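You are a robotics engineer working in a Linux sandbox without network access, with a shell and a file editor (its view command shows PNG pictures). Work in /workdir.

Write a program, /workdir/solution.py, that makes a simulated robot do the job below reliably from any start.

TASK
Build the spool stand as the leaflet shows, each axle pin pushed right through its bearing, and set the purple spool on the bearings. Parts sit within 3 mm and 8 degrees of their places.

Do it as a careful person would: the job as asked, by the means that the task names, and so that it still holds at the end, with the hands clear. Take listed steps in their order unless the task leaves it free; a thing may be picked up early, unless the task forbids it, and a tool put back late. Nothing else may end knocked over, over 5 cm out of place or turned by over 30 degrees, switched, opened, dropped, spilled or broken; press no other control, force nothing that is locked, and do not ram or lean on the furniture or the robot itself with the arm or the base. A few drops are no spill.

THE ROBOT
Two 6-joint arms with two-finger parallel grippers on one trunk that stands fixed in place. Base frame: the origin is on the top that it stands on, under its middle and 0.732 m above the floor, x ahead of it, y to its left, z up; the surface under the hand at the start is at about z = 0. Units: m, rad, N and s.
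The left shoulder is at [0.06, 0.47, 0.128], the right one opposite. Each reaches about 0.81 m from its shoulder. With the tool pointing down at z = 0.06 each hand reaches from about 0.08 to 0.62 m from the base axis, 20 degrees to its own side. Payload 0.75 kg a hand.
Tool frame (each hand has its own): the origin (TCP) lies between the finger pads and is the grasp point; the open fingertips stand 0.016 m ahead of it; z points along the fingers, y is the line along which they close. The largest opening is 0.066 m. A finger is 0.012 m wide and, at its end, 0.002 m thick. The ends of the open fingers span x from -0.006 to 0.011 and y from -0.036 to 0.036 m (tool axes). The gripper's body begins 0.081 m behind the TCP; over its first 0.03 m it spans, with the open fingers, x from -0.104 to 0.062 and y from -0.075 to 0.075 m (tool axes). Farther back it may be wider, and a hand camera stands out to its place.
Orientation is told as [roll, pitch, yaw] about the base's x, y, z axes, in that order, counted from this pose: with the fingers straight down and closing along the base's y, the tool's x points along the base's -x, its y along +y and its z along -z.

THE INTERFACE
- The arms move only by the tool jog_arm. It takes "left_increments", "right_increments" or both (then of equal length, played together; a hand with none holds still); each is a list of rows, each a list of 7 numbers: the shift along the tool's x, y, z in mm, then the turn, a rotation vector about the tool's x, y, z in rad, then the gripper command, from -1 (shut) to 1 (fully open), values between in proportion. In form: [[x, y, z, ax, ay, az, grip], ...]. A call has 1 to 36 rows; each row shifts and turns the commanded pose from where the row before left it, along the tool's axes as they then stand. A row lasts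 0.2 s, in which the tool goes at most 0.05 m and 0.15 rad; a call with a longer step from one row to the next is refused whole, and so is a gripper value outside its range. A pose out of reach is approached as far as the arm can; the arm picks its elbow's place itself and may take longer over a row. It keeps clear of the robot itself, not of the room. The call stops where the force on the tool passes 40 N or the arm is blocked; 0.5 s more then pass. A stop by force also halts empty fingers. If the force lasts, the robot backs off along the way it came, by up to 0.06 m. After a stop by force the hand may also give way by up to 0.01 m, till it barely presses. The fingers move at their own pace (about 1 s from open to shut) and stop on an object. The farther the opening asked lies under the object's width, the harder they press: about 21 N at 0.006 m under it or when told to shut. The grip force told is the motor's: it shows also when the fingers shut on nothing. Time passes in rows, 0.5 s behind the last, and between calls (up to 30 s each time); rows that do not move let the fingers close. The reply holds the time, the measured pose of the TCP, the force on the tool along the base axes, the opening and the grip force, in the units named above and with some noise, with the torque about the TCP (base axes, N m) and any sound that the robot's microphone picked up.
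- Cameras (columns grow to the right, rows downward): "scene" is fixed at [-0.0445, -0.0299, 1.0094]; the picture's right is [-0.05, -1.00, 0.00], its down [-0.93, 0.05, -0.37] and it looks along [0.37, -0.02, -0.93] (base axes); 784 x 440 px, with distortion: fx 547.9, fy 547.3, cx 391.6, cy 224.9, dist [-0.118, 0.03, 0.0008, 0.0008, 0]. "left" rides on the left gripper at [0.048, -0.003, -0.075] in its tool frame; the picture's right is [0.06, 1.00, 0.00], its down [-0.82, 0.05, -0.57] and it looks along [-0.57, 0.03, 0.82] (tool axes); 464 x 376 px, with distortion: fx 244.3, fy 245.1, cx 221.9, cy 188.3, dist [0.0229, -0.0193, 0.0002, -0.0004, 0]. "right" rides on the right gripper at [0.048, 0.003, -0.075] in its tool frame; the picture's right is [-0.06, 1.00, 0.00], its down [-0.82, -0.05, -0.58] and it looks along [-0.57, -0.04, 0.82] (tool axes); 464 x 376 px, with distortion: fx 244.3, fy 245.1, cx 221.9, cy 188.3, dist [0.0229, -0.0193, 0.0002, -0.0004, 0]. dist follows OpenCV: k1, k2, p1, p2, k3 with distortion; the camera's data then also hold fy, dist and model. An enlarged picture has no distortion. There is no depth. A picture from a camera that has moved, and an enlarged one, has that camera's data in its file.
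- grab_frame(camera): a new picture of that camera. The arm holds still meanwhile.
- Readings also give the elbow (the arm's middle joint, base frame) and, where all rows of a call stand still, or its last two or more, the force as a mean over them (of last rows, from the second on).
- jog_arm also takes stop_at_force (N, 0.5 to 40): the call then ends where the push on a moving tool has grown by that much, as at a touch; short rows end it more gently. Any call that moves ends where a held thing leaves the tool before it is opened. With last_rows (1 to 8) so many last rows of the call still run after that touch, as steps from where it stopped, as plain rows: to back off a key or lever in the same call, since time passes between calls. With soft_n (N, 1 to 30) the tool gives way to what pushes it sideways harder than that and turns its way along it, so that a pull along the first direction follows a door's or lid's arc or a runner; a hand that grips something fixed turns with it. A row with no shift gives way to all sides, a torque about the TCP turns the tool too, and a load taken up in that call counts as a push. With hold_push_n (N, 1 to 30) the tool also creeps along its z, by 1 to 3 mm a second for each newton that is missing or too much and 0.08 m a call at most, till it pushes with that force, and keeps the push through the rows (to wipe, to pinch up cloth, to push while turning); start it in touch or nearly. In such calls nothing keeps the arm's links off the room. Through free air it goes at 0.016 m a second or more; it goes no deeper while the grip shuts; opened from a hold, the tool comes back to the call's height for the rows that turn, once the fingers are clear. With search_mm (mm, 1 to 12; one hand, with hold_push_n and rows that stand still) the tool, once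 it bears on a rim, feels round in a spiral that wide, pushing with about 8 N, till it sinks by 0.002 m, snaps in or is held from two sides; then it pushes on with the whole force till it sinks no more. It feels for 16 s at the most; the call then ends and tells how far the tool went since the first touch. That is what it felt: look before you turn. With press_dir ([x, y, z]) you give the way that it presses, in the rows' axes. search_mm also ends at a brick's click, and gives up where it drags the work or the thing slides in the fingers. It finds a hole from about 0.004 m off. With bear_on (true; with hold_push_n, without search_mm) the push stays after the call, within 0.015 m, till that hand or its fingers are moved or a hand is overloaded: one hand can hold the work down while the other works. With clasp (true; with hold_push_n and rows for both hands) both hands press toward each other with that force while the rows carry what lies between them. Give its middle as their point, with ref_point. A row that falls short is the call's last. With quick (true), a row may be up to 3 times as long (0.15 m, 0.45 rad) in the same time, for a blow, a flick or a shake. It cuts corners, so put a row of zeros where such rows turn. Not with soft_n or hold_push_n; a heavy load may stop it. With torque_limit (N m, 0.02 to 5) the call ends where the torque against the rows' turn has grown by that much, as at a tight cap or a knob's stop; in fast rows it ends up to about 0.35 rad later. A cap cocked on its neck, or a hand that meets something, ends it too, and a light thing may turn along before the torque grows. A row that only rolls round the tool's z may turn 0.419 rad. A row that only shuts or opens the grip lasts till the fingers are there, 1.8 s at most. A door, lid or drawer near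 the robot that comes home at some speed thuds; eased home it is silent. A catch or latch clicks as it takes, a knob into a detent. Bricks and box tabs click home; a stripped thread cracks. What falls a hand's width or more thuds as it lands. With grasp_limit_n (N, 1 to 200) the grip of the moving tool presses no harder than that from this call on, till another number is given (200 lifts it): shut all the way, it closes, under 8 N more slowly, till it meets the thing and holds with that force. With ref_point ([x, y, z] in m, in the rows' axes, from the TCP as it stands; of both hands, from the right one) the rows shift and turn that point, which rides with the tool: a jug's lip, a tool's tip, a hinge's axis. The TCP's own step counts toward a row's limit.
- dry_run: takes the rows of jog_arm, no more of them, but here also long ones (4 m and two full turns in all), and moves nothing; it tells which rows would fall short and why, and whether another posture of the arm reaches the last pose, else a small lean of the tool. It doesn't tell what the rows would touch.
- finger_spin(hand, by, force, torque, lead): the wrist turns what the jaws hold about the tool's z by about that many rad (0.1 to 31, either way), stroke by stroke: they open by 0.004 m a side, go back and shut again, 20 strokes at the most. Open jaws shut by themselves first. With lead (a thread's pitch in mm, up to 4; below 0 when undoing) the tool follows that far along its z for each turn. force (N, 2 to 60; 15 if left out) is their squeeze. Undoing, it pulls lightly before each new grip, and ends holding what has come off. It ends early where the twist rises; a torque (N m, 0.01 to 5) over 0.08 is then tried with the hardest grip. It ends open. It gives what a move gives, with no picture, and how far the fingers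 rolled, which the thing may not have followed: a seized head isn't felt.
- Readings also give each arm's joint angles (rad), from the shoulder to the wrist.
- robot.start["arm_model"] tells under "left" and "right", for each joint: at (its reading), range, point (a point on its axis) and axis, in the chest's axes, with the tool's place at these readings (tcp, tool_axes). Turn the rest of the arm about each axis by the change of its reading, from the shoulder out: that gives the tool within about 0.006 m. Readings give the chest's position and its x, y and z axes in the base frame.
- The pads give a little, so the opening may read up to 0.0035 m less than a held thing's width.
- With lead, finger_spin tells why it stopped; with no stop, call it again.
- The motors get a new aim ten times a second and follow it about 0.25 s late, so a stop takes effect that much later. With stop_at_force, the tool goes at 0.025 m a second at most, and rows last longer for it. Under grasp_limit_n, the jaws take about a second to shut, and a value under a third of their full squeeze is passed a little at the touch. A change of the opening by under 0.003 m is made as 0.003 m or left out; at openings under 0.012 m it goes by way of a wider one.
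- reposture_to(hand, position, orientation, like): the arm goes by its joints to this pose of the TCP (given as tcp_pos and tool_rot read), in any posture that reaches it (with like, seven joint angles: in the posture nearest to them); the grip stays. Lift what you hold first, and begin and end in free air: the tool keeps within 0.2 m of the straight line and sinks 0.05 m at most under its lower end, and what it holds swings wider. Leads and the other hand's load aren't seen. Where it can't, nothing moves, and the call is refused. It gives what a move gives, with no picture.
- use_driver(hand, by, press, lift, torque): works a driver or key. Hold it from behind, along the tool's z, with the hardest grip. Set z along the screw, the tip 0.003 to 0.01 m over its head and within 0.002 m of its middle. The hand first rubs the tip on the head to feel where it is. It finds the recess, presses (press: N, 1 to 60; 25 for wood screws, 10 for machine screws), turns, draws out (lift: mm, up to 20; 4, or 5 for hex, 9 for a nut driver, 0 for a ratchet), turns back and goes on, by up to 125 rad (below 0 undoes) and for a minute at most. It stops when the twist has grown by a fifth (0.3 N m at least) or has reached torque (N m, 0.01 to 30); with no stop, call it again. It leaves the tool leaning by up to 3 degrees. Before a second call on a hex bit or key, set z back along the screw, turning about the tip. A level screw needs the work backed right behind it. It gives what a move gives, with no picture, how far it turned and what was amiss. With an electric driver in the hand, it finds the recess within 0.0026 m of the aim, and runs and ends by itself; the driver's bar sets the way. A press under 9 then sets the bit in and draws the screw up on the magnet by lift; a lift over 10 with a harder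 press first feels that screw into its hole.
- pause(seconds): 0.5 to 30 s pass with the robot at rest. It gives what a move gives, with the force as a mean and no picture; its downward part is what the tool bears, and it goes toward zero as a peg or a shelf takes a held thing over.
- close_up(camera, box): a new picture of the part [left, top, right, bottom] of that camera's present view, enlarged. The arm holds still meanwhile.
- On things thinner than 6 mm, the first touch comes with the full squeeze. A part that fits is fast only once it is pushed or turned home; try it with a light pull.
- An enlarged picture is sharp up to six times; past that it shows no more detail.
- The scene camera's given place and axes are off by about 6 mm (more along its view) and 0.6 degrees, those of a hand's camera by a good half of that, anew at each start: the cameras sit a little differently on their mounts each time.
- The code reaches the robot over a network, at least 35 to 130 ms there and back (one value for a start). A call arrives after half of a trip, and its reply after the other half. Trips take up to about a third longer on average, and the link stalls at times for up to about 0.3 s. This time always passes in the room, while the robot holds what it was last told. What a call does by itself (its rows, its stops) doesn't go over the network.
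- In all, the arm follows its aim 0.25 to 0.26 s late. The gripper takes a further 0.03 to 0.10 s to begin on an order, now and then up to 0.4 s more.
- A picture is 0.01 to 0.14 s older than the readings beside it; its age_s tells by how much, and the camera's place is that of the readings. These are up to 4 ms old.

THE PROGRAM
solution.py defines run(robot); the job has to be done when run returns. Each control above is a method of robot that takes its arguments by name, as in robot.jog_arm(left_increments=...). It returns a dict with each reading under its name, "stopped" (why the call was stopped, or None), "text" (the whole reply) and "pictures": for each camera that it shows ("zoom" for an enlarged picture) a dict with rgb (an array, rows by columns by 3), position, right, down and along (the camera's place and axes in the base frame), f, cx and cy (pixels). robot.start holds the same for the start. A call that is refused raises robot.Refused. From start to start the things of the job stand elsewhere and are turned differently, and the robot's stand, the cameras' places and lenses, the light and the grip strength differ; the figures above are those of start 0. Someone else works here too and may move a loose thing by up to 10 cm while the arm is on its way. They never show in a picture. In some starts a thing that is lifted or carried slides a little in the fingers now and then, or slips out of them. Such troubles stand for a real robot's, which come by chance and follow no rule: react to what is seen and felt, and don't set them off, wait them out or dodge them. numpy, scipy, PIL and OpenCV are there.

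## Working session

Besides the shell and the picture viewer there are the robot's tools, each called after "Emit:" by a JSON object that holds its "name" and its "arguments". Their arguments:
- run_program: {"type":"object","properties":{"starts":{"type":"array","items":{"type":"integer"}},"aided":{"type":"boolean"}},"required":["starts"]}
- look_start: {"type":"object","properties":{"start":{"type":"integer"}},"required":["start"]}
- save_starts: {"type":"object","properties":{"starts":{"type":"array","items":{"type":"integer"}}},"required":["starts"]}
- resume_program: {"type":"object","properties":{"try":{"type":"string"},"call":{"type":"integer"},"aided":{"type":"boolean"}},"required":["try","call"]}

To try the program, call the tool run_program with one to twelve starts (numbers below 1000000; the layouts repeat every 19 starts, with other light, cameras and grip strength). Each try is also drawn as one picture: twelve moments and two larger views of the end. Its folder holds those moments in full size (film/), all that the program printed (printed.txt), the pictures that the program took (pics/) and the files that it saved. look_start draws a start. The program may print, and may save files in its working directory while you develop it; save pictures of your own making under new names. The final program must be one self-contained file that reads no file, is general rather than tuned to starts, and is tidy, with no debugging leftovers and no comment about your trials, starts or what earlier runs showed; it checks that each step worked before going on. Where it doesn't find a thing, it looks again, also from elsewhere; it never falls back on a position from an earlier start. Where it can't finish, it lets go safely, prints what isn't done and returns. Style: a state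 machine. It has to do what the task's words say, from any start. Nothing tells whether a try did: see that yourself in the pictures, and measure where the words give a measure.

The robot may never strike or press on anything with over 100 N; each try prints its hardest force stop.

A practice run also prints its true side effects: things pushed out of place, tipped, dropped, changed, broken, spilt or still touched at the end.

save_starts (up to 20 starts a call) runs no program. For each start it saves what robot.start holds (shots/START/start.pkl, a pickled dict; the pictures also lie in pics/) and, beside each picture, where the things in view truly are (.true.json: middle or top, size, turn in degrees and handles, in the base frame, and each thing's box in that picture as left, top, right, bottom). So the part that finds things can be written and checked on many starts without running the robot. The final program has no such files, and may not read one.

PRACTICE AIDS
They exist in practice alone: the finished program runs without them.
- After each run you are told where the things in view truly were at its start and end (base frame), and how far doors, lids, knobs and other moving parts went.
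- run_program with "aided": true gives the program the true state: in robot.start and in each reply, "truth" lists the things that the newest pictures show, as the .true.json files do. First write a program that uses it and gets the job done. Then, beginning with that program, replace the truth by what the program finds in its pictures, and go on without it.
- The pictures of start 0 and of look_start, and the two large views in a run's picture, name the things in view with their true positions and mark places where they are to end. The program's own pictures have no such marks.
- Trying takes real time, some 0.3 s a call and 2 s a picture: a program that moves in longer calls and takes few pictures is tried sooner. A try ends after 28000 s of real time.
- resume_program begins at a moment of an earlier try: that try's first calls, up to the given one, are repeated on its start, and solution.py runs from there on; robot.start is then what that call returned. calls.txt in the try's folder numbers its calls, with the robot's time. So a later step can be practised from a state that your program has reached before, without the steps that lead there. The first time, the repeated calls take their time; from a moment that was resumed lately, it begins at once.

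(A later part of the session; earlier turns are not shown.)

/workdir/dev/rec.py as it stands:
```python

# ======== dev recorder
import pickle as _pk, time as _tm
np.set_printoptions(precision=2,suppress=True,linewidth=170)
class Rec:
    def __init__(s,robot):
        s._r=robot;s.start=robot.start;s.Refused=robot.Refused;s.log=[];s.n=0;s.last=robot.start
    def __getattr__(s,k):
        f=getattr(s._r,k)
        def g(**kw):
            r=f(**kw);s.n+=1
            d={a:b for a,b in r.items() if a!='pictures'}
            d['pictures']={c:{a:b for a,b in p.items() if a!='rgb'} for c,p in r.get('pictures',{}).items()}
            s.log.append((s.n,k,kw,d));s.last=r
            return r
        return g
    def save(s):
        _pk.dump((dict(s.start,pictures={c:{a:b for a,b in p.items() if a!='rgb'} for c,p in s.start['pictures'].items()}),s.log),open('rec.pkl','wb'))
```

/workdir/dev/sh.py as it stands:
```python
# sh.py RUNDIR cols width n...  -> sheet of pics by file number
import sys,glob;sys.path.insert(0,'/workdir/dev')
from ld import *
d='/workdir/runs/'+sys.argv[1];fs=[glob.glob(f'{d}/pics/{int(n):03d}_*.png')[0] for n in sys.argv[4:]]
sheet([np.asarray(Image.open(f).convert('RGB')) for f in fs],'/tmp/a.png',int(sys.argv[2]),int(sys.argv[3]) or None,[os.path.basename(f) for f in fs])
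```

View /tmp/a.png

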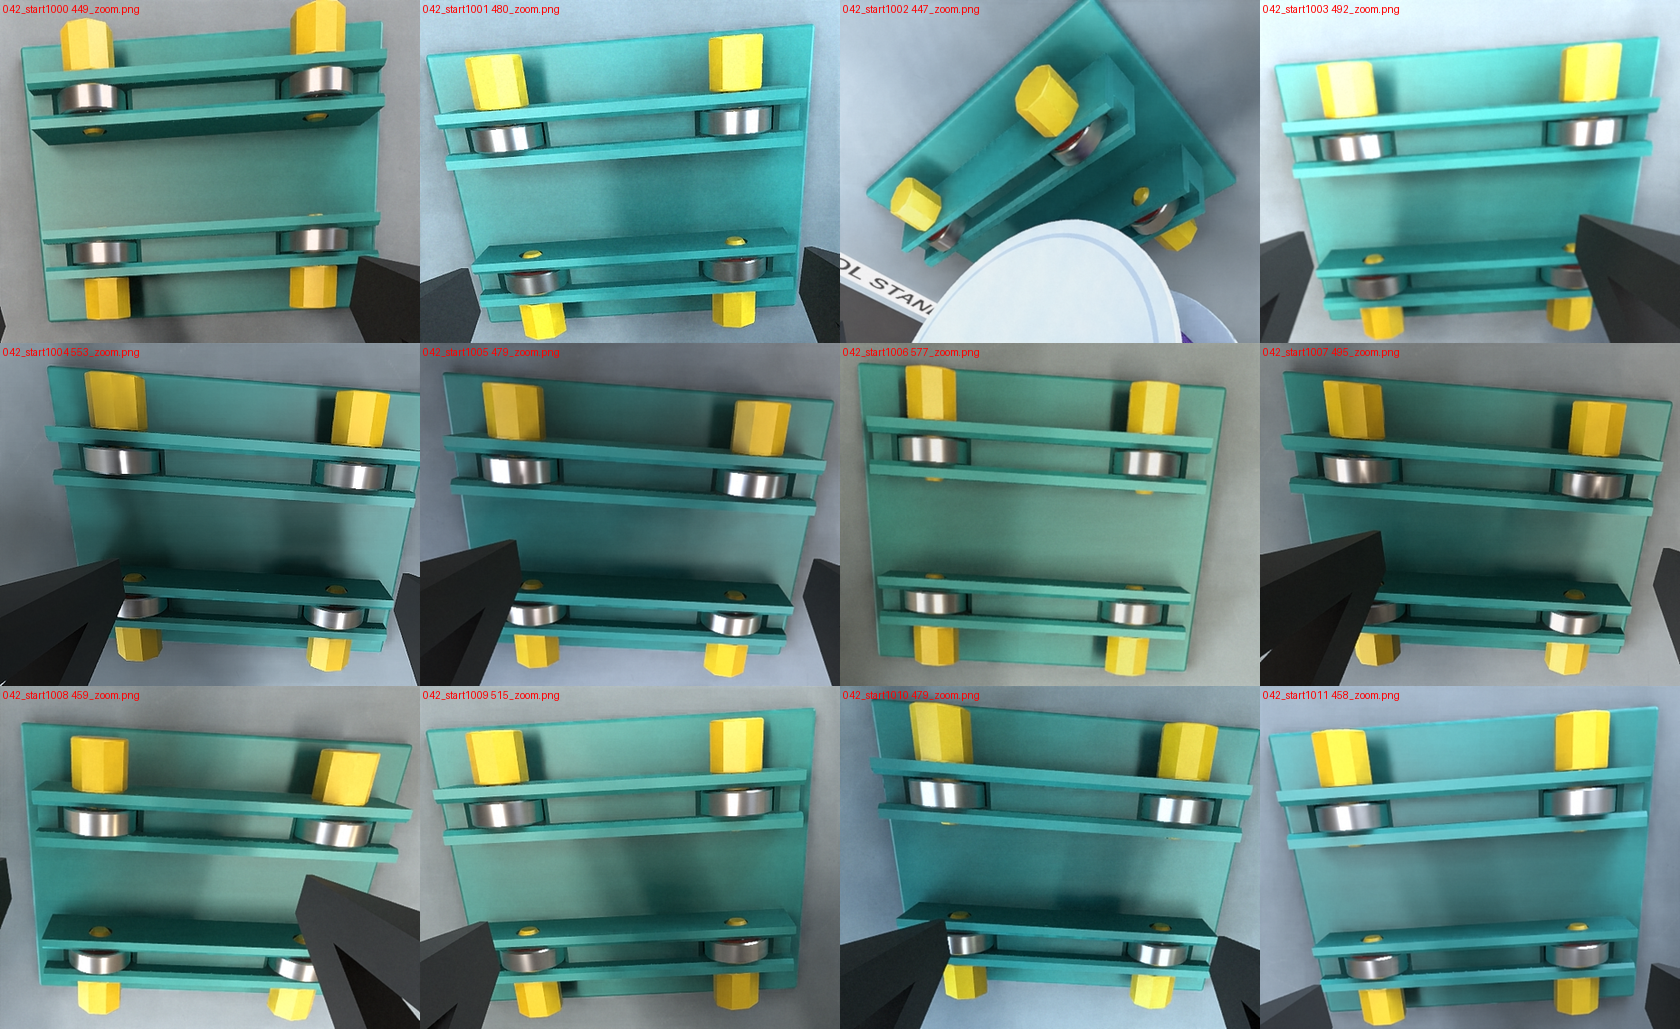

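```bash
cd /workdir && cat dev/src/c_arm.py dev/src/d_hand.py | sed -n 150,520p
```

```text
    def bear_down(self, force):
        """Presses straight down on what the fingertips stand on: the command leads by as much as the joints yield."""
        rows = []
        for load in np.linspace(self.load, -force / 9.81, 8):
            self.load = load
            rows += self.rows_to(self.chain.forward(self.q + self.lead(self.q, 0))[0])
        self.play(rows + self.rows_to(self.command) * 3)

    def tip(self, q=None):
        """Where the fingertips truly are, as far as that is known."""
        return self.body.forward(self.q if q is None else q)[0]

    def elbow(self, q):
        """The corner of the upper arm that stands out behind the elbow."""
        return apply(shift(*self.shoulder) @ turn(z=q[0] * self.chain.axes[0, 2]) @ turn(y=q[1]), [0, 0, UPPER_ARM])

    def solve(self, target, margin):
        """Joint angles that put the fingertips at a pose, or None."""
        x, y, _ = target[:3, 3] - self.shoulder
        q = np.array([np.arctan2(y, x) * self.chain.axes[0, 2], 0.3, 1.3, 0, 1.5, 0])
        pose, jacobian, _ = self.body.forward(q)
        q[5] = heading(inv(pose) @ target) * (jacobian[3:, 5] @ pose[:3, 2])
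        q = self.body.inverse(target, q)
        return wrap(q) if q is not None and self.chain.allows(wrap(q), margin) else None

    def line(self, q, target, step=ROW_SHIFT):
        """Joint angles that take the fingertips from those of q straight to a pose, or None."""
        start, path, margin = self.tip(q), [], min(0, q[2] - STRAIGHTEST - 0.05)
        way = gap(start, target)
        count = int(max(norm(way[:3]) / step, norm(way[3:]) / ROW_TURN) / self.pace) + 1
        for part in np.arange(1, count + 1) / count:
            pose = turn(*way[3:] * part) @ start
            pose[:3, 3] = start[:3, 3] + way[:3] * part
            q = self.body.inverse(pose, q)
            if not self.chain.allows(q, margin):
                return None
            path.append(q)
        return path

    def swing(self, q, target):
        """Joint angles that go evenly from q to others."""
        poses = [self.tip(between) for between in np.linspace(q, target, 9)]
        steps = np.array([gap(a, b) for a, b in zip(poses, poses[1:])])
        rows = 8 * max(norm(steps[:, :3], axis=1).max() / ROW_SHIFT, norm(steps[:, 3:], axis=1).max() / ROW_TURN)
        return list(np.linspace(q, target, int(rows / self.pace) + 2))

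    def go(self, target, step=ROW_SHIFT, opening=None, free=True):
        path = self.line(self.q, target, step)
        if path is None:
            raise Trouble(f"the {self.name} hand cannot reach {target[:3, 3].round()}")
        self.follow(path, opening, free)

    def settle(self, target, slack, point=(0, 0, 0), axes=np.eye(3), tries=6):
        """Nudges till a point that rides with the fingertips is within slack of its place, along the given axes."""
        for _ in range(tries + 1):
            tip = self.tip()
            lever = np.cross(np.eye(3), tip[:3, :3] @ np.array(point, float)).T
            weights = np.block([[axes.T, axes.T @ lever], [np.zeros((3, 3)), np.eye(3)]])
            weights /= np.r_[slack, [rad(1.5)] * 3][:, None]
            error = weights @ gap(tip, target)
            if np.abs(error).max() < 1 or _ == tries or not self.nudge(error, weights):
                return np.abs(error).max() < 1.5

    def nudge(self, error, weights):
        """One small step against a weighted error, by those joints alone that can make it in spite of stiction."""
        jacobian = weights @ self.body.forward(self.q)[1]
        best = (error @ error, None)
        for chosen in itertools.product((False, True), repeat=6):
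            chosen, step = np.array(chosen), np.zeros(6)
            if not chosen.any():
                continue
            step[chosen] = np.linalg.lstsq(jacobian[:, chosen], error, rcond=None)[0]
            step[chosen] = np.sign(step[chosen]) * np.maximum(np.abs(step), LEAST_STEP)[chosen]
            cost = ((error - jacobian @ step) ** 2).sum() + ((jacobian * 0.4 * LEAST_STEP * chosen) ** 2).sum()
            if cost < best[0]:
                best = (cost, step)
        if best[1] is not None:
            self.follow([self.q + best[1]])
        return best[1] is not None


# ---------------------------------------------------------------- hands and their cameras

OFFSET_SIGMAS = np.array([0.03, 0.01, 0.01, 0.06, 0.025, 0.04])


class Hand(Drive):
    """An arm with its camera. It learns how far its joints are from their readings by looking at the stand."""

    def __init__(self, robot, name):
        super().__init__(robot, name)
        self.side = np.sign(self.shoulder[1])
        self.camera = Camera(robot, name)
        self.mount = inv(self.chain.forward(self.q)[0]) @ self.camera.first.pose
        self.tip_in_camera = inv(self.mount) @ FINGERTIP
        self.thing = self.held = self.first_sight = None
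        self.state, self.covariance = np.zeros(9), np.zeros((9, 9))

    def forget_offsets(self):
        self.state[:6], self.body.zero = 0, self.chain.zero
        self.covariance = np.diag(np.r_[OFFSET_SIGMAS, 0, 0, 0] ** 2)

    def expect_stand(self, pose, distance, angle):
        """Takes the stand to be at a pose, give or take that much."""
        self.state[6:] = pose[0, 3], pose[1, 3], heading(pose)
        self.covariance[6:], self.covariance[:, 6:] = 0, 0
        self.covariance[6:, 6:] = np.diag(np.square([distance, distance, angle]))

    @property
    def stand(self):
        x, y, angle = self.state[6:]
        return shift(x, y, BOARD_Z) @ turn(z=angle)

    def learn(self, look, fit):
        """One Kalman step on the joints' offsets and the stand's place, from a fit of the stand."""
        def seen(state):
            self.state, self.body.zero = state, self.chain.zero - state[:6]
            look.camera = self.tip(look.q) @ inv(self.tip_in_camera)
            return to_twist(inv(fit.pose) @ inv(look.camera) @ self.stand)

        prior = state = self.state
        lever = np.eye(6)
        lever[:3, 3:] = np.cross(np.eye(3), -apply(inv(fit.pose), self.tip_in_camera[:3, 3])).T
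        noise = fit.covariance + lever @ np.diag(np.square([0.7] * 3 + [rad(0.3)] * 3)) @ lever.T
        for _ in range(2):
            miss = seen(state)
            jacobian = np.transpose([(seen(state + step) - miss) / 1e-4 for step in np.eye(9) * 1e-4])
            gain = self.covariance @ jacobian.T @ inv(jacobian @ self.covariance @ jacobian.T + noise)
            state = prior - gain @ (miss + jacobian @ (prior - state))
        seen(state)
        self.covariance = (np.eye(9) - gain @ jacobian) @ self.covariance
        fit.place = look.camera @ fit.pose

    def agree(self, state, covariance):
        """One Kalman step towards the stand's place as the other hand has it; this is what tells the first joint's offset."""
        noise = covariance[6:, 6:] + np.diag(np.square([1.5, 1.5, rad(0.6)]))
        gain = self.covariance[:, 6:] @ inv(self.covariance[6:, 6:] + noise)
        self.state = self.state + gain @ (state[6:] - self.state[6:])
        self.covariance = self.covariance - gain @ self.covariance[6:]
        self.body.zero = self.chain.zero - self.state[:6]

    def look(self):
        self.read(self.robot.pause(seconds=0.5))
        look = Look(self.camera.picture(), self.tip() @ inv(self.tip_in_camera),
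                    [apply(self.tip_in_camera, solid) for solid in hand_solids(self.width)])
        look.q = self.q
        return look

    def enlarge(self, look, shape, place, margin):
        """Adds to a look an enlarged picture of a thing."""
        look.views.append(self.camera.enlarged(np.vstack(shape.placed(inv(look.camera) @ place)), margin))

    def find_fingers(self, views):
        """Measures where the fingertips are in the camera's frame; their true outline has the most light round it."""
        shape, expected, sigmas = fingers(self.width), inv(self.mount) @ FINGERTIP, [6, 6, 6, 0.01, 0.01, 0.01]

        def merit(fit):
            points, normals, _ = shape.outline(views[0], fit.pose)
            pixels = views[0].project(apply(fit.pose, points))
            return fit.support - np.mean([view.across(view.colour("dark"), pixels, normals, 6)[:, 8:] for view in views])

        starts = [shift(*unit(expected[:3, 3]) * farther) @ expected for farther in range(-15, 16, 5)]
        fits = [track([view], shape, slide(view, shape, start, 12), sigmas, [5, 4, 3, 2.1, 1, 1], expected=expected)
                for view in views for start in starts]
        fit = max((fit for fit in fits if fit.support > 0.7), key=merit, default=None)
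        if fit:
            self.tip_in_camera = track(views, shape, fit.pose, sigmas, [1, 1], expected=expected).pose
        return fit is not None

    def take(self, thing, held):
        """Notes what the fingers hold, and its pose in their frame."""
        self.thing, self.held = thing, held
        self.load, self.pace = (0.3, 0.5) if thing and thing.shape is SPOOL else (0.0, 1.0)

    def load_solids(self):
        return self.thing.shape.placed(self.tip() @ self.held) if self.thing else []
```

```bash
cd /workdir && cp -r dev/src dev/src_042 && cp solution.py dev/final_042.py; ls runs/042_start1006/pics | grep png | sed 's/.png//' | tr '\n' ' ' | cut -c1-2600; echo; grep -n reposture runs/042_start1006/calls.txt; cat dev/src/c_arm.py | sed -n 60,150p
```

```text
000_left 000_right 000_scene 006_scene 010_right 011_zoom 015_right 016_zoom 020_right 021_zoom 027_left 028_zoom 032_left 033_zoom 037_left 038_zoom 039_scene 042_scene 043_scene 047_left 051_left 053_scene 057_left 061_left 065_left 069_left 073_left 077_left 082_right 086_right 089_right 094_right 095_scene 097_scene 098_scene 099_zoom 100_scene 103_left 104_zoom 114_left 122_left 123_zoom 124_scene 127_left 128_zoom 140_left 149_left 161_left 162_zoom 163_scene 166_left 167_zoom 176_left 183_left 184_zoom 185_scene 188_left 189_zoom 198_left 204_left 205_zoom 207_scene 209_scene 210_scene 211_scene 214_left 215_zoom 226_scene 230_right 231_zoom 240_left 248_right 249_zoom 254_right 255_zoom 260_right 261_zoom 265_right 266_zoom 270_right 271_zoom 274_right 284_right 285_zoom 286_scene 290_left 291_zoom 301_scene 305_right 306_zoom 316_left 322_right 323_zoom 333_scene 337_left 343_right 344_zoom 354_scene 360_scene 361_scene 364_left 365_zoom 375_scene 379_right 380_zoom 389_left 396_right 397_zoom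 402_right 403_zoom 406_right 407_zoom 410_right 421_left 422_zoom 423_scene 426_left 427_zoom 430_left 431_zoom 444_scene 447_left 448_zoom 456_right 463_left 464_zoom 473_left 474_zoom 478_left 479_zoom 483_left 484_zoom 487_left 498_left 499_zoom 500_scene 503_left 504_zoom 508_left 509_zoom 522_scene 525_left 526_zoom 536_right 542_left 543_zoom 548_left 549_zoom 552_left 553_zoom 556_left 557_zoom 560_left 570_left 571_zoom 572_scene 576_left 577_zoom 578_scene 582_right 588_right 591_left 594_left 595_zoom 596_zoom 600_left 601_zoom 602_zoom 606_left 607_zoom 608_zoom 612_left 613_zoom 614_zoom 

2:2 3.7 s reposture_to
4:4 9.6 s reposture_to
290:290 481.0 s reposture_to
293:293 491.8 s reposture_to
310:310 521.7 s reposture_to
313:313 532.5 s reposture_to
        pose, jacobian, points = self.forward(q)
        masses = ((2, (points[1] + points[2]) / 2, 1.0), (3, (points[2] + points[3]) / 2, 0.8),
                  (6, apply(pose, [0, 0, -110]), 0.9), (6, pose[:3, 3], load))
        torques = np.zeros(6)
        for count, centre, mass in masses:
            moments = np.cross(centre - points[:count], [0, 0, -9.81e-3 * mass])
            torques[:count] += (jacobian[3:, :count].T * moments).sum(1)
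        return torques


class Drive:
    """Moves one arm so that its readings come to rest where asked, in spite of sag and friction."""

    def __init__(self, robot, name):
        self.robot, self.name = robot, name
        self.chain, self.body = Chain(robot.start, name), Chain(robot.start, name)
        self.shoulder = self.chain.points[1]
        self.body.tool = self.body.tool @ FINGERTIP
        self.read(robot.start)
        self.command = self.chain.forward(self.q)[0]
        self.opening = OPEN
        self.load, self.pace = 0.0, 1.0
        self.learnt = {1: np.zeros(6), -1: np.zeros(6)}
        self.synced, self.shunned = False, []

    def read(self, reply):
        pose = shift(*np.array(reply[self.name + "_tcp_pos"]) * 1e3)
        pose[:3, :3] = Rotation.from_euler("xyz", reply[self.name + "_tool_rot"]).as_matrix() @ DOWN[:3, :3]
        angles = np.array(reply[self.name + "_joint angles"])[JOINTS]
        exact = self.chain.inverse(pose, angles)
        self.q = angles if exact is None else exact
        self.width = reply[self.name + "_width"] * 1e3
        self.force = np.array(reply[self.name + "_wrist_force"])

    def lead(self, q, ways):
        """How far the command has to lie from q for joints that go the given ways (-1, 0 or 1)."""
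        torques = self.chain.torques(q, self.load)
        middle = SAG_PER_TORQUE * torques + (self.learnt[1] + self.learnt[-1]) / 2
        half = FRICTION + FRICTION_PER_TORQUE * np.abs(torques) + (self.learnt[1] - self.learnt[-1]) / 2
        return middle + ways * half

    def rows_to(self, pose):
        twist = to_twist(inv(self.command) @ pose)
        count = int(max(norm(twist[:3]) / 48, norm(twist[3:]) / 0.147)) + 1
        start, rows = self.command, []
        for i in range(1, count + 1):
            command = start @ from_twist(twist * i / count)
            rows.append([*map(float, to_twist(inv(self.command) @ command)), float(self.opening / OPEN * 2 - 1)])
            self.command = command
        return rows

    def play(self, rows, **manner):
        for i in range(0, len(rows), 36):
            reply = self.robot.jog_arm(**{self.name + "_increments": rows[i:i + 36]}, **manner)
            self.read(reply)
            if reply["stopped"] or "out of reach" in reply["text"]:
                self.command, self.synced = self.chain.forward(self.q)[0], False
                self.shunned += [] if "left the tool" in reply["text"] else [self.tip()]
                raise Trouble(f"the {self.name} hand stopped: {reply['stopped'] or 'out of reach'}")

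    def follow(self, path, opening=None, free=True):
        """Goes through joint angles, one row each. In free air it learns from where it comes to rest."""
        self.opening = self.opening if opening is None else opening
        rows, start, last, ways = [], self.q, self.q, np.zeros(6)
        for q in path:
            moving = np.abs(q - last) > 1e-3
            ways = np.where(moving, np.sign(q - last), ways)
            last = np.where(moving, q, last)
            rows += self.rows_to(self.chain.forward(q + self.lead(q, ways))[0])
        rows += self.rows_to(self.command) + self.rows_to(self.chain.forward(path[-1] + self.lead(path[-1], 0))[0])
        self.play(rows)
        if free and not self.synced:
            self.reposture(path[-1])
        elif free:
            error = np.clip(path[-1] - self.q, -0.012, 0.012)
            for way in (1, -1):
                self.learnt[way] += 0.3 * error * (ways == way) * (np.abs(path[-1] - start) > 0.6 * LEAST_STEP)

    def reposture(self, q):
        """Goes to joint angles by the joints, which also tells the commanded pose anew."""
        pose = self.chain.forward(q + self.lead(q, 0))[0]
        angles = Rotation.from_matrix(pose[:3, :3] @ DOWN[:3, :3].T).as_euler("xyz")
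        self.read(self.robot.reposture_to(hand=self.name, position=(pose[:3, 3] / 1e3).tolist(),
                                          orientation=angles.tolist(), like=np.insert(q, 2, 0).tolist()))
        self.command, self.synced = pose, True

    def grip(self, opening):
        self.opening = opening
        self.play(self.rows_to(self.command))

    def bear_down(self, force):
```

```bash
cd /workdir && sed -n 286,470p dev/src/f_job.py
```

```text
        hidden_by = STAND.placed(room.stand.place) + (hand.load_solids() or SPOOL.placed(room.spool.place))
        scene, dark = self.scene_look(), np.full(points.shape[:2], np.nan)
        for back in (0, 80, -60):
            aim = apply(room.board, [0, hand.side * (0.7 * BOARD_Y + back), 0])
            poses = sights(aim, np.array([0, -30, 30, -90]) * hand.side, (25, 10, -5), (170, 200, 240))
            look = scene.closer(self.scene, aim, 120) if hand.thing else self.look_from(hand, poses)
            if look:
                newer = darkness(look.top_view(points, hidden_by))
                dark = np.where(np.isnan(newer), dark, newer)
                score, point = find_chocks(dark, points)
                if score > 0.3:
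                    return self.spool_place(point)
        return None

    def spool_place(self, point):
        """The spool standing on a point of the board, with its axis along the board."""
        return shift(point[0], point[1], BOARD_Z + SPOOL_RADIUS) @ turn(z=heading(self.room.board))

    def free_places(self, radius):
        """Points of the board that is bare for that far round them, those that both hands reach best first."""
        points = apply(self.room.board, grid(BOARD_X, BOARD_Y, 4))
        bare = np.pad(darkness(self.overview.top_view(points))[1:-1, 1:-1] < 0.5, 1)
        wide = 4 * cv2.distanceTransform(bare.astype(np.uint8), cv2.DIST_L2, 5) > radius
        points = [point for point in points[::5, ::5][wide[::5, ::5]] if self.room.clearance(point[None]) > radius + 10]
        return sorted(points, key=lambda point: max(norm(point - hand.shoulder) for hand in self.hands))


# ---------------------------------------------------------------- the job

class Job(Crew):
    """The state machine: each state is a method that does one step, checks it and returns the next state."""

    MOST_TROUBLES, MOST_STEPS = 20, 400

    def __init__(self, robot):
        super().__init__(robot)
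        self.mishaps = (Trouble, robot.Refused, np.linalg.LinAlgError, cv2.error)
        self.calibrated = self.spool_seated = False
        self.hand = self.thing = self.pocket = self.goal = self.wanted = self.lost = None
        self.fitter = self.pin_grip = self.hold = self.taken_at = self.spool_goal = self.way_back = None
        self.stand_checks = 4

    def run(self, state):
        troubles = 0
        for _ in range(self.MOST_STEPS):
            try:
                state = state()
            except self.mishaps as trouble:
                print(f"Trouble in {state.__name__}: {trouble}")
                state, troubles = self.recover, troubles + 1
            if state is None or troubles > self.MOST_TROUBLES:
                break
        self.finish()

    def survey(self):
        """With both hands out of the way, finds the board, the stand and the spool."""
        room = self.room
        for hand in self.hands:
            self.rest(hand)
        look = self.scene_look()
        if room.board is None or not self.calibrated:
            score, board = find_board(look)
            if score < 0.25:
                raise Trouble("the kit board is not to be seen")
            room.board = board
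        self.watch(look)
        if not room.stand:
            self.wanted = STAND
            return self.search
        return self.choose if self.calibrated else self.orient

    def watch(self, look):
        """Notes where a look shows the stand and the spool, unless they were known or seen about there before."""
        room = self.room
        for shape, known in ((STAND, room.stand), (SPOOL, room.spool)):
            for place in look.spot(shape, room.level, 0.75 if known else 0.45)[:1]:
                seen = Thing(shape, levelled(look.find(shape, place, resting(place, 10, 1, 0.01, 0.2), [10, 7, 5, 4, 3]).place))
                if not known:
                    setattr(room, "stand" if shape is STAND else "spool", seen)
                    continue
                if seen.strays(known.place, 25, 15) and seen.strays(known.glimpsed, 12, 8):
                    known.place = seen.place @ turn(z=np.pi * (np.cos(heading(seen.place) - heading(known.place)) < 0))
                known.glimpsed = seen.place

    def orient(self):
        """Both hands learn where they are; the scene camera's error follows from that."""
        room = self.room
        for hand in self.hands[::-1]:
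            self.calibrate(hand)
        for hand, belief in [(hand, (self.other(hand).state, self.other(hand).covariance)) for hand in self.hands]:
            hand.agree(*belief)
        error = shift(*room.stand.at - np.mean([hand.stand[:3, 3] for hand in self.hands], axis=0))
        error[2, 3] = 0
        self.scene_error, room.board = error @ self.scene_error, inv(error) @ room.board
        for thing in room.things():
            thing.place = inv(error) @ thing.place
        self.calibrated, self.margin = True, 10
        return self.choose

    def search(self):
        """Looks for another thing of the wanted kind: where one was lost or at the rack, then, if none is known, all over."""
        room, shape = self.room, self.wanted
        near, self.lost, known = self.lost.at if self.lost else self.find_rack(), None, len(room.things(shape))
        points = apply(room.board, grid(BOARD_X + 100, BOARD_Y + 100, 25).reshape(-1, 3))
        points = np.array([point for point in points[np.argsort(norm(points - near, axis=1))] if room.level(point) is not None])
        all_over = sorted(apply(room.board, grid(0, 280, 140)[0]), key=lambda point: norm(point - near))
        for aims, within in (([near], points[norm(points - near, axis=1) < 130]), (all_over, points)):
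            for look, camera in self.overviews(aims):
                close = within if camera is self.scene else within[norm(within - look.camera[:3, 3], axis=1) < 400]
                for part in itertools.chain([look], look.tiles(camera, close) if shape in (PIN, BEARING) else ()):
                    if shape in (STAND, SPOOL):
                        self.watch(part)
                    else:
                        for place in part.spot(shape, room.level, 0.3, PERCHES[:1] if camera is self.scene else PERCHES):
                            room.note(Thing(shape, place), look.camera[:3, 3])
                    if len(room.things(shape)) > known:
                        return self.choose if self.calibrated else self.orient
            if known:
                return self.choose
        room.mistaken = []
        for pocket in room.pockets:
            pocket.doubtful = shape is BEARING and not pocket.has_bearing
        raise Trouble("a part is nowhere to be seen")

    def spool_in_the_way(self):
        room, points = self.room, hand_points(46)
        if room.cradle is not None and not room.spool.strays(room.cradle, 30, 20):
            return False
        pockets = [pocket for pocket in room.pockets if not pocket.pin_home]
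        poses = [room.stand.place @ pocket.hole @ shift(z=up) @ DOWN for pocket in pockets for up in (3, 30)]
        return (any(room.spool.distance(apply(pose, points)) < 15 for pose in poses)
                or any(not self.fitting(pocket) and self.fitting(pocket, room.spool) for pocket in pockets))

    def choose(self):
        """Decides what comes next in the leaflet's order."""
        room = self.room
        if self.spool_seated:
            return None
        self.pocket = next((pocket for pocket in room.pockets if pocket.doubtful), None)
        if self.pocket:
            return self.check_bearing
        self.overview = self.scene_look()
        self.watch(self.overview)
        if self.lost:
            self.wanted = self.lost.shape
            return self.search
        empty = [pocket for pocket in room.pockets if not pocket.has_bearing]
        unpinned = [pocket for pocket in room.pockets if not pocket.pin_home]
        if room.spool and not unpinned and self.stand_checks:
            return self.check_stand
        if not room.spool or not unpinned:
            self.wanted, self.goal = SPOOL, self.watch_stand
        elif self.spool_in_the_way():
            self.wanted, self.goal = SPOOL, self.park_spool
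            if room.cradle is None:
                room.cradle = self.find_cradle(self.nearest_first(room.spool.at)[0])
        elif empty:
            self.wanted, self.goal, self.pocket = BEARING, self.seat_bearing, empty[0]
        else:
            self.wanted, self.goal, self.pocket = PIN, self.hold_stand, unpinned[0]
            if self.pocket.has_pin:
                return self.check_pin
        return self.assign if room.things(self.wanted) else self.search

    def assign(self):
        """Decides which hand takes which thing of the wanted kind, and how; one that is in the way at the stand goes first."""
        room = self.room
        things = sorted(room.things(self.wanted), key=lambda thing: (thing.failures, norm(thing.at - room.stand.at)))
        things = [thing for thing in things if room.stand.distance(thing.at[None]) < 20 and thing.failures < 2] or things
        if self.wanted is PIN:
            fitting = self.fitting(self.pocket)
            if fitting is None:
                things, fitting = things[:1], self.fitting(self.pocket, things[0])
            if fitting is None:
                raise Trouble("no hand can get at the pin's hole")
            self.fitter, self.pin_grip, self.hold = fitting
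            for thing in things:
                if not thing.upended and self.ease(self.fitter, thing.place @ self.pin_grip, [thing], 32) > EASES[-1]:
                    self.hand, self.thing = self.fitter, thing
                    return self.locate
            self.goal = self.relay
        for thing in things:
            for hand in self.nearest_first(thing.at)[::(-1) ** thing.failures]:
                if self.pick(hand, grips(thing), [thing], thing.handling[1]) is not None:
                    self.hand, self.thing = hand, thing
```

```bash
cd /workdir && sed -n 470,645p dev/src/f_job.py; cat dev/dbg.py; cat dev/mk.sh dev/res.sh dev/tr.sh
```

```text
                    self.hand, self.thing = hand, thing
                    return self.locate
        for thing in things:
            if not thing.confirmed:
                self.hand, self.thing = self.nearest_first(thing.at)[0], thing
                return self.locate
        for thing in things:
            thing.failures, thing.confirmed = thing.failures + 1, False
        raise Trouble("no hand can get at the next part")

    def fitting(self, pocket, ignored=None):
        """The hand that pushes in a pocket's pin, its grip, and the other hand's hold on the stand; or None."""
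        stand, hole = self.room.stand, self.room.stand.place @ pocket.hole
        hand, holder = self.nearest_first(apply(hole, [0, -100, 0]))
        for least, grip in itertools.product(EASES, PIN_GRIPS):
            poses = [hole @ back @ grip for back in (shift(), PIN_HOVER, shift(z=30) @ PIN_HOVER, shift(z=30))]
            if all(self.ease(hand, pose, [stand, ignored], 26) >= least for pose in poses):
                taken = cKDTree(np.vstack([apply(pose, hand_points(26)) for pose in poses]))
                for hold in holds(pocket):
                    pose = stand.place @ hold
                    apart = min(taken.query(apply(shift(z=z) @ pose, hand_points(30)))[0].min() for z in (0, 45))
                    free = all(pin.distance(apply(pose, hand_points(1))) > 3 for pin in self.room.fitted())
                    if apart > 24 and free and self.ease(holder, pose, [stand, ignored], 0) >= least:
                        return hand, grip, hold
        return None

    def locate(self):
        """Takes a close look at the chosen thing."""
        hand, thing, room = self.hand, self.thing, self.room
        shape, small = thing.shape, thing.shape is not SPOOL
        for aside in (0, 135, 60):
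            look = self.look_from(hand, close_sights(thing, aside))
            if look and small:
                look = look.closer(hand.camera, thing.at, 24)
            places = look.spot(shape, room.level, 0.4, PERCHES) if look else []
            for place in sorted(filter(lambda place: not room.is_fitted(Thing(shape, place), look.camera[:3, 3]), places),
                                key=lambda place: norm(place[:3, 3] - thing.at))[:1]:
                fit = (look.find(shape, place, [8, 8, 8, 0.3, 0.3, 0.3], [3, 3, 2, 2, 1.5, 1, 0.7]) if small else
                       look.find(shape, place, resting(place, 6, 6, 0.03, 0.15), SPOOL_REACHES))
                if fit.support > 0.55:
                    strayed = thing.strays(fit.place, 15, 25)
                    thing.place, thing.confirmed = squared(fit.place), True
                    return self.choose if strayed else self.grasp
        room.mistaken += [] if thing.confirmed else [thing]
        self.forget(thing)
        return self.choose

    def forget(self, thing):
        if thing is self.room.spool:
            self.room.spool = None
        else:
            self.room.loose, self.lost = [other for other in self.room.loose if other is not thing], thing

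    def grasp(self):
        """Takes the chosen thing and lifts it."""
        hand, thing = self.hand, self.thing
        width, opening, height = thing.handling
        poses = [thing.place @ self.pin_grip] if self.goal == self.hold_stand else grips(thing)
        grip = self.pick(hand, poses, [thing], opening)
        if grip is None:
            return self.choose
        turned = norm(gap(hand.tip(), grip)[3:]) > rad(35)
        self.travel(hand, shift(z=height) @ grip, opening)
        if turned and (thing.shape is PIN or thing.upended):
            look = hand.look().closer(hand.camera, thing.at, 20)
            fit = look.find(thing.shape, thing.place, [4, 4, 4, 0.05, 0.05, 0.05], [3, 2, 1.5, 1, 0.7], 10)
            if fit.support > 0.6:
                grip, thing.place = (shift(*fit.place[:3, 3] - thing.at) @ pose for pose in (grip, thing.place))
                hand.go(shift(z=height) @ grip)
        self.taken_at = grip
        hand.go(grip, step=8)
        if not hand.settle(grip, [2, 1.5, 2] if thing.shape is SPOOL else [1, 1, 0.9]) and gap(hand.tip(), grip)[2] < -4:
            raise Trouble("the fingers did not get down to the part")
        hand.grip(0)
        if not -2.5 < hand.width - width < 1.5:
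            self.forget(thing)
            raise Trouble(f"the fingers closed to {hand.width:.1f} mm, not to the part's {width:.0f} mm")
        x, _, z = (inv(hand.tip()) @ grip)[:3, 3]
        hand.take(thing, shift(x, 0, z) @ inv(grip) @ thing.place)
        self.room.loose = [other for other in self.room.loose if other is not thing]
        hand.go(shift(z=22) @ grip, step=8, free=False)
        return self.goal

    def let_go(self, hand, opening, rise):
        hand.take(None, None)
        hand.grip(opening)
        hand.go(shift(z=rise) @ hand.tip(), step=12)

    def put_down(self, hand, pose):
        """Sets the held thing down, with the fingertips at that pose."""
        thing, held = hand.thing, hand.held
        self.travel(hand, shift(z=16) @ pose)
        hand.settle(shift(z=16) @ pose, [1.5, 1, 2])
        hand.go(shift(z=-1) @ pose, step=4, free=False)
        thing.place = pose @ held if abs((pose @ held)[2, 1]) > 0.9 else unrolled(pose @ held)
        self.room.loose += [] if thing.shape is SPOOL else [thing]
        self.let_go(hand, thing.handling[1], thing.handling[2] + 3)

    def park_spool(self):
        """Sets the held spool out of the hands' way: between the chocks, which it may have hidden, or else on the bare board."""
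        hand, room = self.hand, self.room
        if room.cradle is None:
            room.cradle = self.find_cradle(hand)
        self.see_held_spool(hand, hand.look())
        places = [room.cradle]
        if room.cradle is None:
            points = [point for point in self.free_places(34) if self.nearest_first(point)[0] is hand]
            points.sort(key=lambda point: abs(apply(inv(room.board), point)[0]) - norm(point - room.stand.at))
            places = map(self.spool_place, points[:10])
        pose = self.need(hand, (pose for place in places for pose in settings(place, hand.held)), width=SPOOL_WIDTH)
        self.put_down(hand, pose)
        room.cradle = room.spool.place
        return self.choose

    def see_held(self, hand, look, sigmas, reaches, hidden_by=()):
        """Measures how the held thing sits in the fingers; tells whether it could."""
        fit = look.find(hand.thing.shape, hand.tip() @ hand.held, sigmas, reaches, hidden_by=hidden_by)
        if fit.support > 0.6:
            hand.held = inv(hand.tip()) @ fit.place
        return fit.support > 0.6

    def see_held_spool(self, hand, look):
        self.see_held(hand, look, [6, 0.7, 6, 0.02, 0.01, 0.02], SPOOL_REACHES)

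    def seating(self, hand, held, width):
        """The fingertip pose, in the stand's frame, from which a bearing that is held so drops into the pocket; or None."""
        stand = self.room.stand
        poses = (stand.place @ over_walls(pose, width) for pose in settings(self.pocket.seat, held))
        pose = self.pick(hand, poses, [stand], width + 12)
        return None if pose is None else inv(stand.place) @ pose

    def seat_bearing(self):
        """Lowers the held bearing into its pocket and lets it drop."""
        hand, pocket, room = self.hand, self.pocket, self.room
        if hand.thing.upended:
            look = hand.look()
            hand.enlarge(look, BEARING, hand.tip() @ hand.held, 6)
            self.see_held(hand, look, [2, 2, 2, 0.1, 0.1, 0.1], [3, 2, 1, 1])
        stand, release = room.stand.place, self.seating(hand, hand.held, hand.width)
        if release is None:
            hand.thing.failures += 1
            return self.relay
        hover = shift(z=RAIL_TOP + BEARING_RADIUS + 2 - (release @ hand.held)[2, 3]) @ release
        self.travel(hand, stand @ shift(z=5) @ hover)
        for aside in BEARING_TRIES:
            seen = self.see_stand(hand, hand.look(), hand.load_solids()) @ shift(y=aside)
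            if Thing(STAND, stand).strays(seen, 12, 8):
                return self.seat_bearing
            hand.go(seen @ hover)
            hand.settle(seen @ hover, [1.2, 0.5, 1], apply(inv(release), (release @ hand.held)[:3, 3] - [0, 0, 10]), seen[:3, :3])
            hand.go(seen @ release, step=4, free=False)
            if gap(hand.tip(), seen @ release)[2] > -3.5:
                pocket.doubtful, self.lost = True, Thing(BEARING, seen @ pocket.seat)
                self.let_go(hand, hand.width + 13, 25)
                return self.check_bearing
            hand.go(seen @ shift(z=3) @ hover, step=6, free=False)
        raise Trouble("the bearing does not go into the slot")

    def check_bearing(self):
        """Looks whether a pocket holds a bearing."""
        hand, pocket = self.hand, self.pocket
        seat = self.room.stand.place @ pocket.seat
        if norm((inv(hand.tip()) @ seat)[:3, 3] - [0, 0, 35]) > 10 or hand.tip()[2, 2] > -0.85:
            facings = np.degrees(heading(seat)) + np.array([0, 180, 30, -30, 150, -150])
            self.travel(hand, self.need(hand, sights(seat[:3, 3], facings, LEANS[:7], (38, 60, 100))), OPEN)
        look = hand.look()
        stand = self.see_stand(hand, look)
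        hand.enlarge(look, BEARING, stand @ pocket.seat, 14)
        pocket.has_bearing, pocket.doubtful = shows_seated_bearing(look, stand, pocket.seat), False
        if pocket.has_bearing:
            self.lost = None
        return self.choose

    def relay(self):
        """Lays the held thing on the bare board, where and how it can be taken well for fitting."""
        hand, shape = self.hand, self.hand.thing.shape

# ======== dev tracing
import functools as _ft, traceback as _tb, os as _os
_LOG=open('trace.txt','w');_R=[None]
def tw(T): return (to_twist(T)*[1,1,1,57.3,57.3,57.3]).round(1)
def log(*a): print(_R[0].n,*a,file=_LOG,flush=True)
_NM={id(STAND):'stand',id(PIN):'pin',id(PIN_HEAD):'head',id(BEARING):'bearing',id(SPOOL):'spool'}
def _wrap(cls,name,after):
    f=getattr(cls,name)
    @_ft.wraps(f)
    def g(self,*a,**k):
        r=f(self,*a,**k);after(self,r,*a,**k);return r
    setattr(cls,name,g)
_FITS=[]
def _find(s,r,shape,place,*a,**k):
    log('   find',_NM.get(id(shape),'?'),round(float(r.support),2),r.count,'at',tw(r.place),'moved',tw(inv(place)@r.place))
    _FITS.append((_R[0].n,_NM.get(id(shape),'?'),r.pose,s.camera,s.blockers))
_wrap(Look,'find',_find)
_wrap(Look,'spot',lambda s,r,shape,*a,**k: log('   spot',_NM[id(shape)],[(*p[:3,3].round().astype(int).tolist(),'up' if abs(p[2,1])>.7 else round(np.degrees(heading(p)))) for p in r]) if shape not in(STAND,SPOOL) or not r else None)
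_wrap(Drive,'settle',lambda s,r,t,*a,**k: log('   settle',r,(gap(s.tip(),t)*[1,1,1,57,57,57]).round(1),'q',s.q))
_wrap(Drive,'bear_down',lambda s,r,f: log('   bear',s.force,_R[0].last.get(s.name+'_mean force'),tw(s.tip())[:3]))
_wrap(Drive,'grip',lambda s,r,o: log('   grip',round(o),'->',round(s.width,1)))
_wrap(Drive,'go',lambda s,r,t,*a,**k: log('   go',(gap(s.tip(),t)*[1,1,1,57,57,57]).round(1),'w',round(s.width,1),s.force) if not k.get('free',True) else None)
_wrap(Hand,'find_fingers',lambda s,r,v: log('   fingers',r,tw(inv(FINGERTIP)@s.mount@s.tip_in_camera)))
_wrap(Crew,'calibrate',lambda s,r,h: log('  calibrated',h.name,(h.state[:6]*1e3).round(),tw(h.stand)))
_wrap(Hand,'agree',lambda h,r,*a: log('  agreed',h.name,(h.state[:6]*1e3).round(),tw(h.stand)))
_wrap(Crew,'find_cradle',lambda s,r,h: log('  cradle',r is not None and tw(inv(s.room.stand.place)@r)))
_wrap(Job,'see_pin_and_stand',lambda s,r,h: log('  pin in hand',tw(inv(h.held))[:3],'tip at hole',apply(inv(r)@h.tip()@h.held,[0,SHAFT_LENGTH,0]).round(1),tw(inv(r)@h.tip()@h.held)[3:]))
_wrap(Job,'spool_offset',lambda s,r,*a: log('  spool offset',r[1]))
_wrap(Job,'check_stand',lambda s,r: log('  way back',tw(s.way_back)))
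_wrap(Crew,'find_rack',lambda s,r: log('  rack',r))
def _trace(name):
    f=globals()[name]
    def g(*a,**k):
        r=f(*a,**k);log('  ',name,r[0] if isinstance(r,tuple) else r,np.round(getattr(a[0],'shares',0),2));return r
    globals()[name]=g
for _n in('shows_seated_bearing','find_chocks','find_board'): _trace(_n)
import io as _io,types as _ty
_CK={}
class _P(_pk.Pickler):
    def persistent_id(s,o):
        if isinstance(o,Rec): return ('robot',)
        if isinstance(o,np.ndarray): return ('none',) if o.size>100000 else None
        if isinstance(o,_ty.FunctionType) and o.__name__=='<lambda>': return ('none',)
        if isinstance(o,_ty.MethodType): return ('method',o.__name__)
        if isinstance(o,type) and o.__name__=='Refused': return ('refused',)
        if isinstance(o,(type,Shape)):
            for k,v in globals().items():
                if v is o: return ('g',k)
def _checkpoint(job,name):
    b=_io.BytesIO();_P(b).dump(job.__dict__);_CK.setdefault(_R[0].n,(name,b.getvalue()))
def restore(robot,run,call):
    import glob
    name,b=_pk.load(open(glob.glob(f'/workdir/runs/{run}')[0]+'/ck.pkl','rb'))[call];job=Job.__new__(Job)
    class U(_pk.Unpickler):
        def persistent_load(s,p): return {'robot':lambda:robot,'none':lambda:None,'method':lambda:getattr(job,p[1]),'refused':lambda:robot.Refused,'g':lambda:globals()[p[1]]}[p[0]]()
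    job.__dict__.update(U(_io.BytesIO(b)).load());robot.n=call
    return job,getattr(job,name)
def _state(name):
    f=getattr(Job,name)
    @_ft.wraps(f)
    def g(self):
        log(name.upper(),self.hand and self.hand.name,'t',_R[0].last.get('t',''))
        _checkpoint(self,name)
        try: return f(self)
        except Exception as e: log('  !!',repr(e));raise
    setattr(Job,name,g)
for _n in 'survey orient search choose assign square_pin put_back locate grasp park_spool seat_bearing check_bearing relay insert_pin press_pin hold_stand watch_stand check_stand slide_stand check_pin set_spool check_spool recover topple_pin inspect finish'.split():
    if hasattr(Job,_n): _state(_n)
def run(robot):
    robot=_R[0]=Rec(robot)
    try: main(robot)
    except Exception: log(_tb.format_exc());print(_tb.format_exc()[-900:])
    finally: robot.save();_pk.dump(_CK,open('ck.pkl','wb'));_pk.dump(_FITS,open('fits.pkl','wb'));print('calls',robot.n)
def main(robot):
    Job.MOST_TROUBLES=6;job=Job(robot);job.run(job.survey)
#!/bin/bash
# mk.sh probe.py : sources + recorder + probe -> solution.py
cd /workdir; cat $(ls dev/src/*.py | grep -v "${2:-NONE}") dev/rec.py $1 > solution.py; python3 -m py_compile solution.py
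#!/bin/bash
# res.sh RUN_startS call ['extra python (indented 4)'] : build a solution that resumes from a checkpoint
cd /workdir; cat dev/dbg.py > /tmp/res.py; cat >> /tmp/res.py <<X
def main(robot):
    Job.MOST_TROUBLES=4;job,state=restore(robot,'$1',$2)
$3
    job.run(state)
X
dev/mk.sh /tmp/res.py
#!/bin/bash
# tr.sh run_dir [from_call] [to_call]: compact trace
awk -v a=${2:-0} -v b=${3:-99999} '$1+0>=a && $1+0<=b' /workdir/runs/$1*/trace.txt | grep -v "find spool 0.9[0-9]* [0-9][0-9] \|find stand [01].[0-9]* [0-9][0-9] \|spot stand \[\]\|spot spool \[\]\|spot bearing \[\]\|spot pin \[\]\| CHOOSE\| ASSIGN" | sed 's/  */ /g; s/\[ /[/g; s/\. /  /g;s/  */ /g' | cut -c1-170
```

```bash
cd /workdir && python dev/sh.py 042_start1006 4 420 305 306 316 322 323 333 337 343 344 354 389 396
```

```text
(no output)
```

View /tmp/a.png

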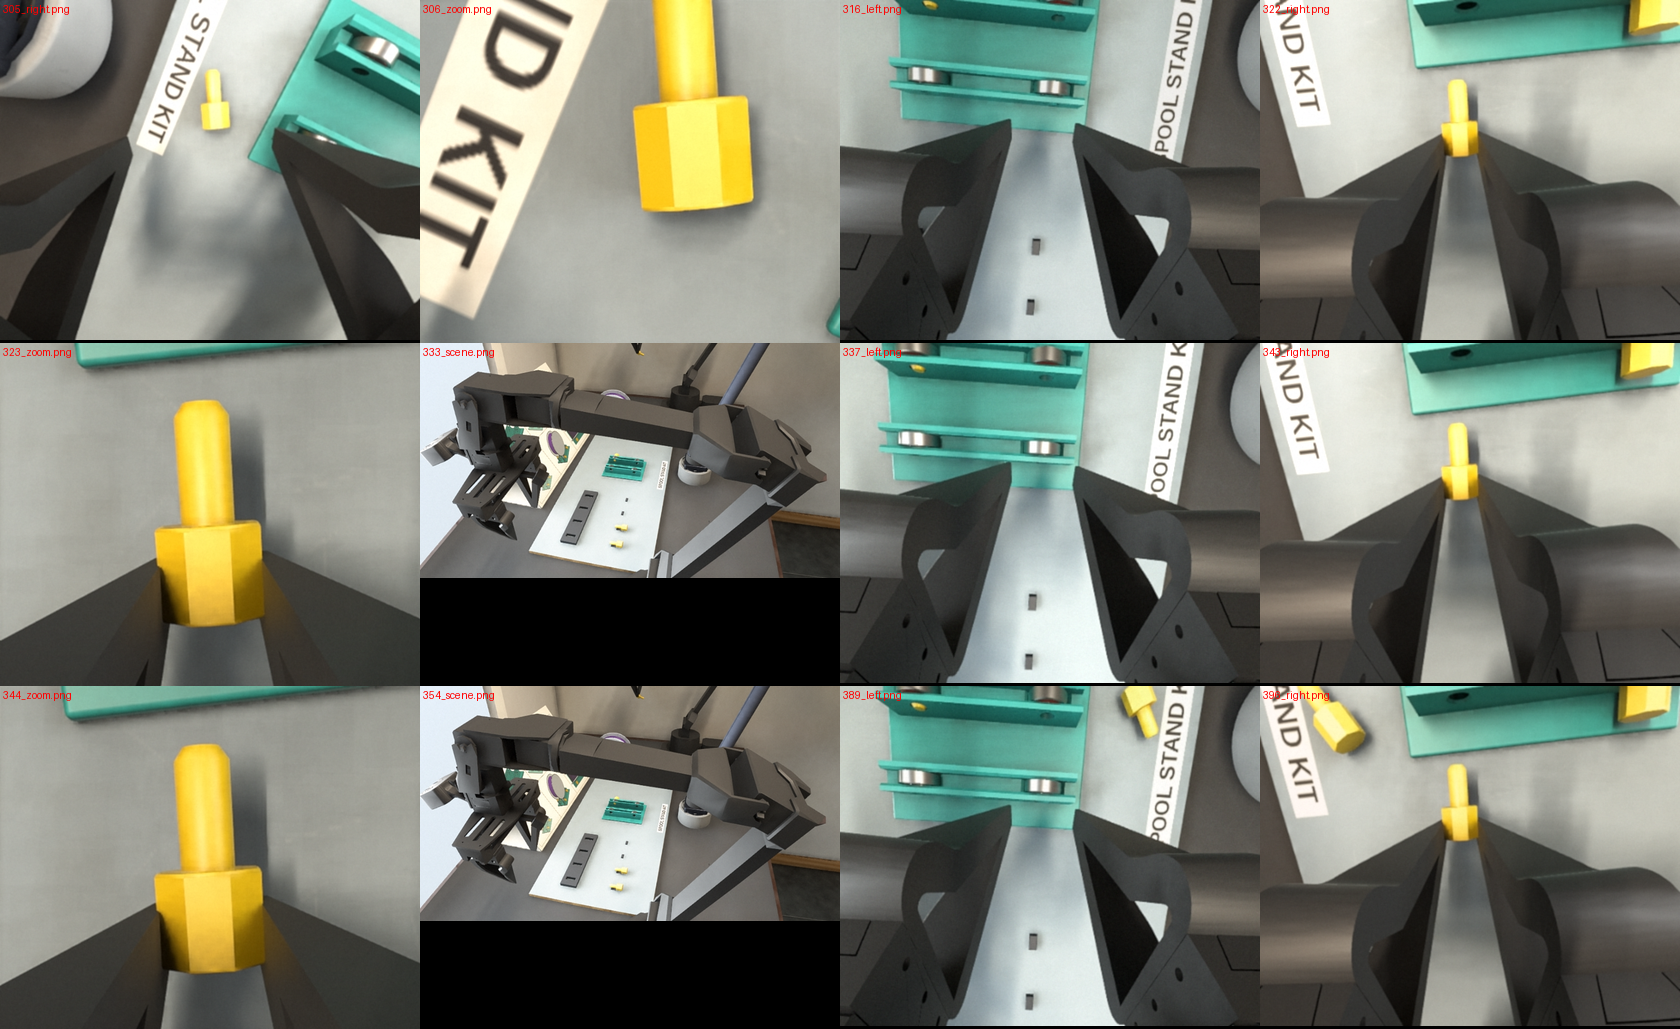

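```bash
cd /workdir && dev/mk.sh dev/dbg.py && wc -l solution.py
```

```text
2176 solution.py
```

Emit:
{"name": "run_program", "arguments": {"starts": [1004,1006], "aided": false}}

```text
start 1004: the program ran to its end; ended at 724 s after 435 calls; force stops 0; side effects: none; picture: runs/043_start1004/film.png
truly, at the start (base frame, m): ball bearing middle [0.434, 0.315, 0.02], turned 0.0 degrees; axle pin middle [0.321, 0.315, 0.017], turned -90.0 degrees; ball bearing middle [0.434, 0.267, 0.02], turned 0.0 degrees; axle pin middle [0.321, 0.263, 0.017], turned -90.0 degrees; ball bearing middle [0.434, 0.219, 0.02], turned 0.0 degrees; axle pin middle [0.321, 0.211, 0.017], turned -90.0 degrees; ball bearing middle [0.434, 0.171, 0.02], turned 0.0 degrees; axle pin middle [0.321, 0.159, 0.017], turned -90.0 degrees; small filament spool middle [0.378, -0.242, 0.079], turned -161.0 degrees; stand base middle [0.365, 0.025, 0.022], turned -90.0 degrees; stand kit board middle [0.375, 0.025, 0.009], turned -90.0 degrees; spool stand leaflet middle [0.635, 0.041, 0.133], turned -90.0 degrees
truly, at the end (base frame, m): ball bearing middle [0.329, 0.048, 0.026], turned 0.0 degrees; axle pin middle [0.329, 0.055, 0.026], turned -180.0 degrees; ball bearing middle [0.402, 0.048, 0.026], turned 180.0 degrees; axle pin middle [0.402, 0.055, 0.026], turned 180.0 degrees; ball bearing middle [0.329, 0.001, 0.026], turned 2.0 degrees; small filament spool middle [0.365, 0.024, 0.098], turned 90.0 degrees
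The stand is built and the spool is on it.
calls 435

start 1006: the program ran to its end; ended at 839 s after 499 calls; force stops 0; side effects: none; picture: runs/043_start1006/film.png
truly, at the start (base frame, m): ball bearing middle [0.283, 0.315, 0.02], turned 0.0 degrees; axle pin middle [0.171, 0.315, 0.017], turned -90.0 degrees; ball bearing middle [0.283, 0.267, 0.02], turned 0.0 degrees; axle pin middle [0.171, 0.263, 0.017], turned -90.0 degrees; ball bearing middle [0.283, 0.219, 0.02], turned 0.0 degrees; axle pin middle [0.171, 0.211, 0.017], turned -90.0 degrees; ball bearing middle [0.283, 0.171, 0.02], turned 0.0 degrees; axle pin middle [0.171, 0.159, 0.017], turned -90.0 degrees; small filament spool middle [0.32, -0.239, 0.079], turned -83.0 degrees; stand base middle [0.215, 0.025, 0.022], turned -90.0 degrees; stand kit board middle [0.225, 0.025, 0.009], turned -90.0 degrees; spool stand leaflet middle [0.494, 0.023, 0.133], turned -91.0 degrees
truly, at the end (base frame, m): ball bearing middle [0.179, 0.048, 0.026], turned -2.0 degrees; axle pin middle [0.179, 0.055, 0.026], turned 180.0 degrees; ball bearing middle [0.252, 0.048, 0.026], turned -179.0 degrees; axle pin middle [0.252, 0.055, 0.026], turned 180.0 degrees; ball bearing middle [0.179, 0.002, 0.026], turned -1.0 degrees; axle pin middle [0.179, -0.005, 0.026], turned 0.0 degrees; small filament spool middle [0.215, 0.026, 0.098], turned -90.0 degrees
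The stand is built and the spool is on it.
calls 499
```

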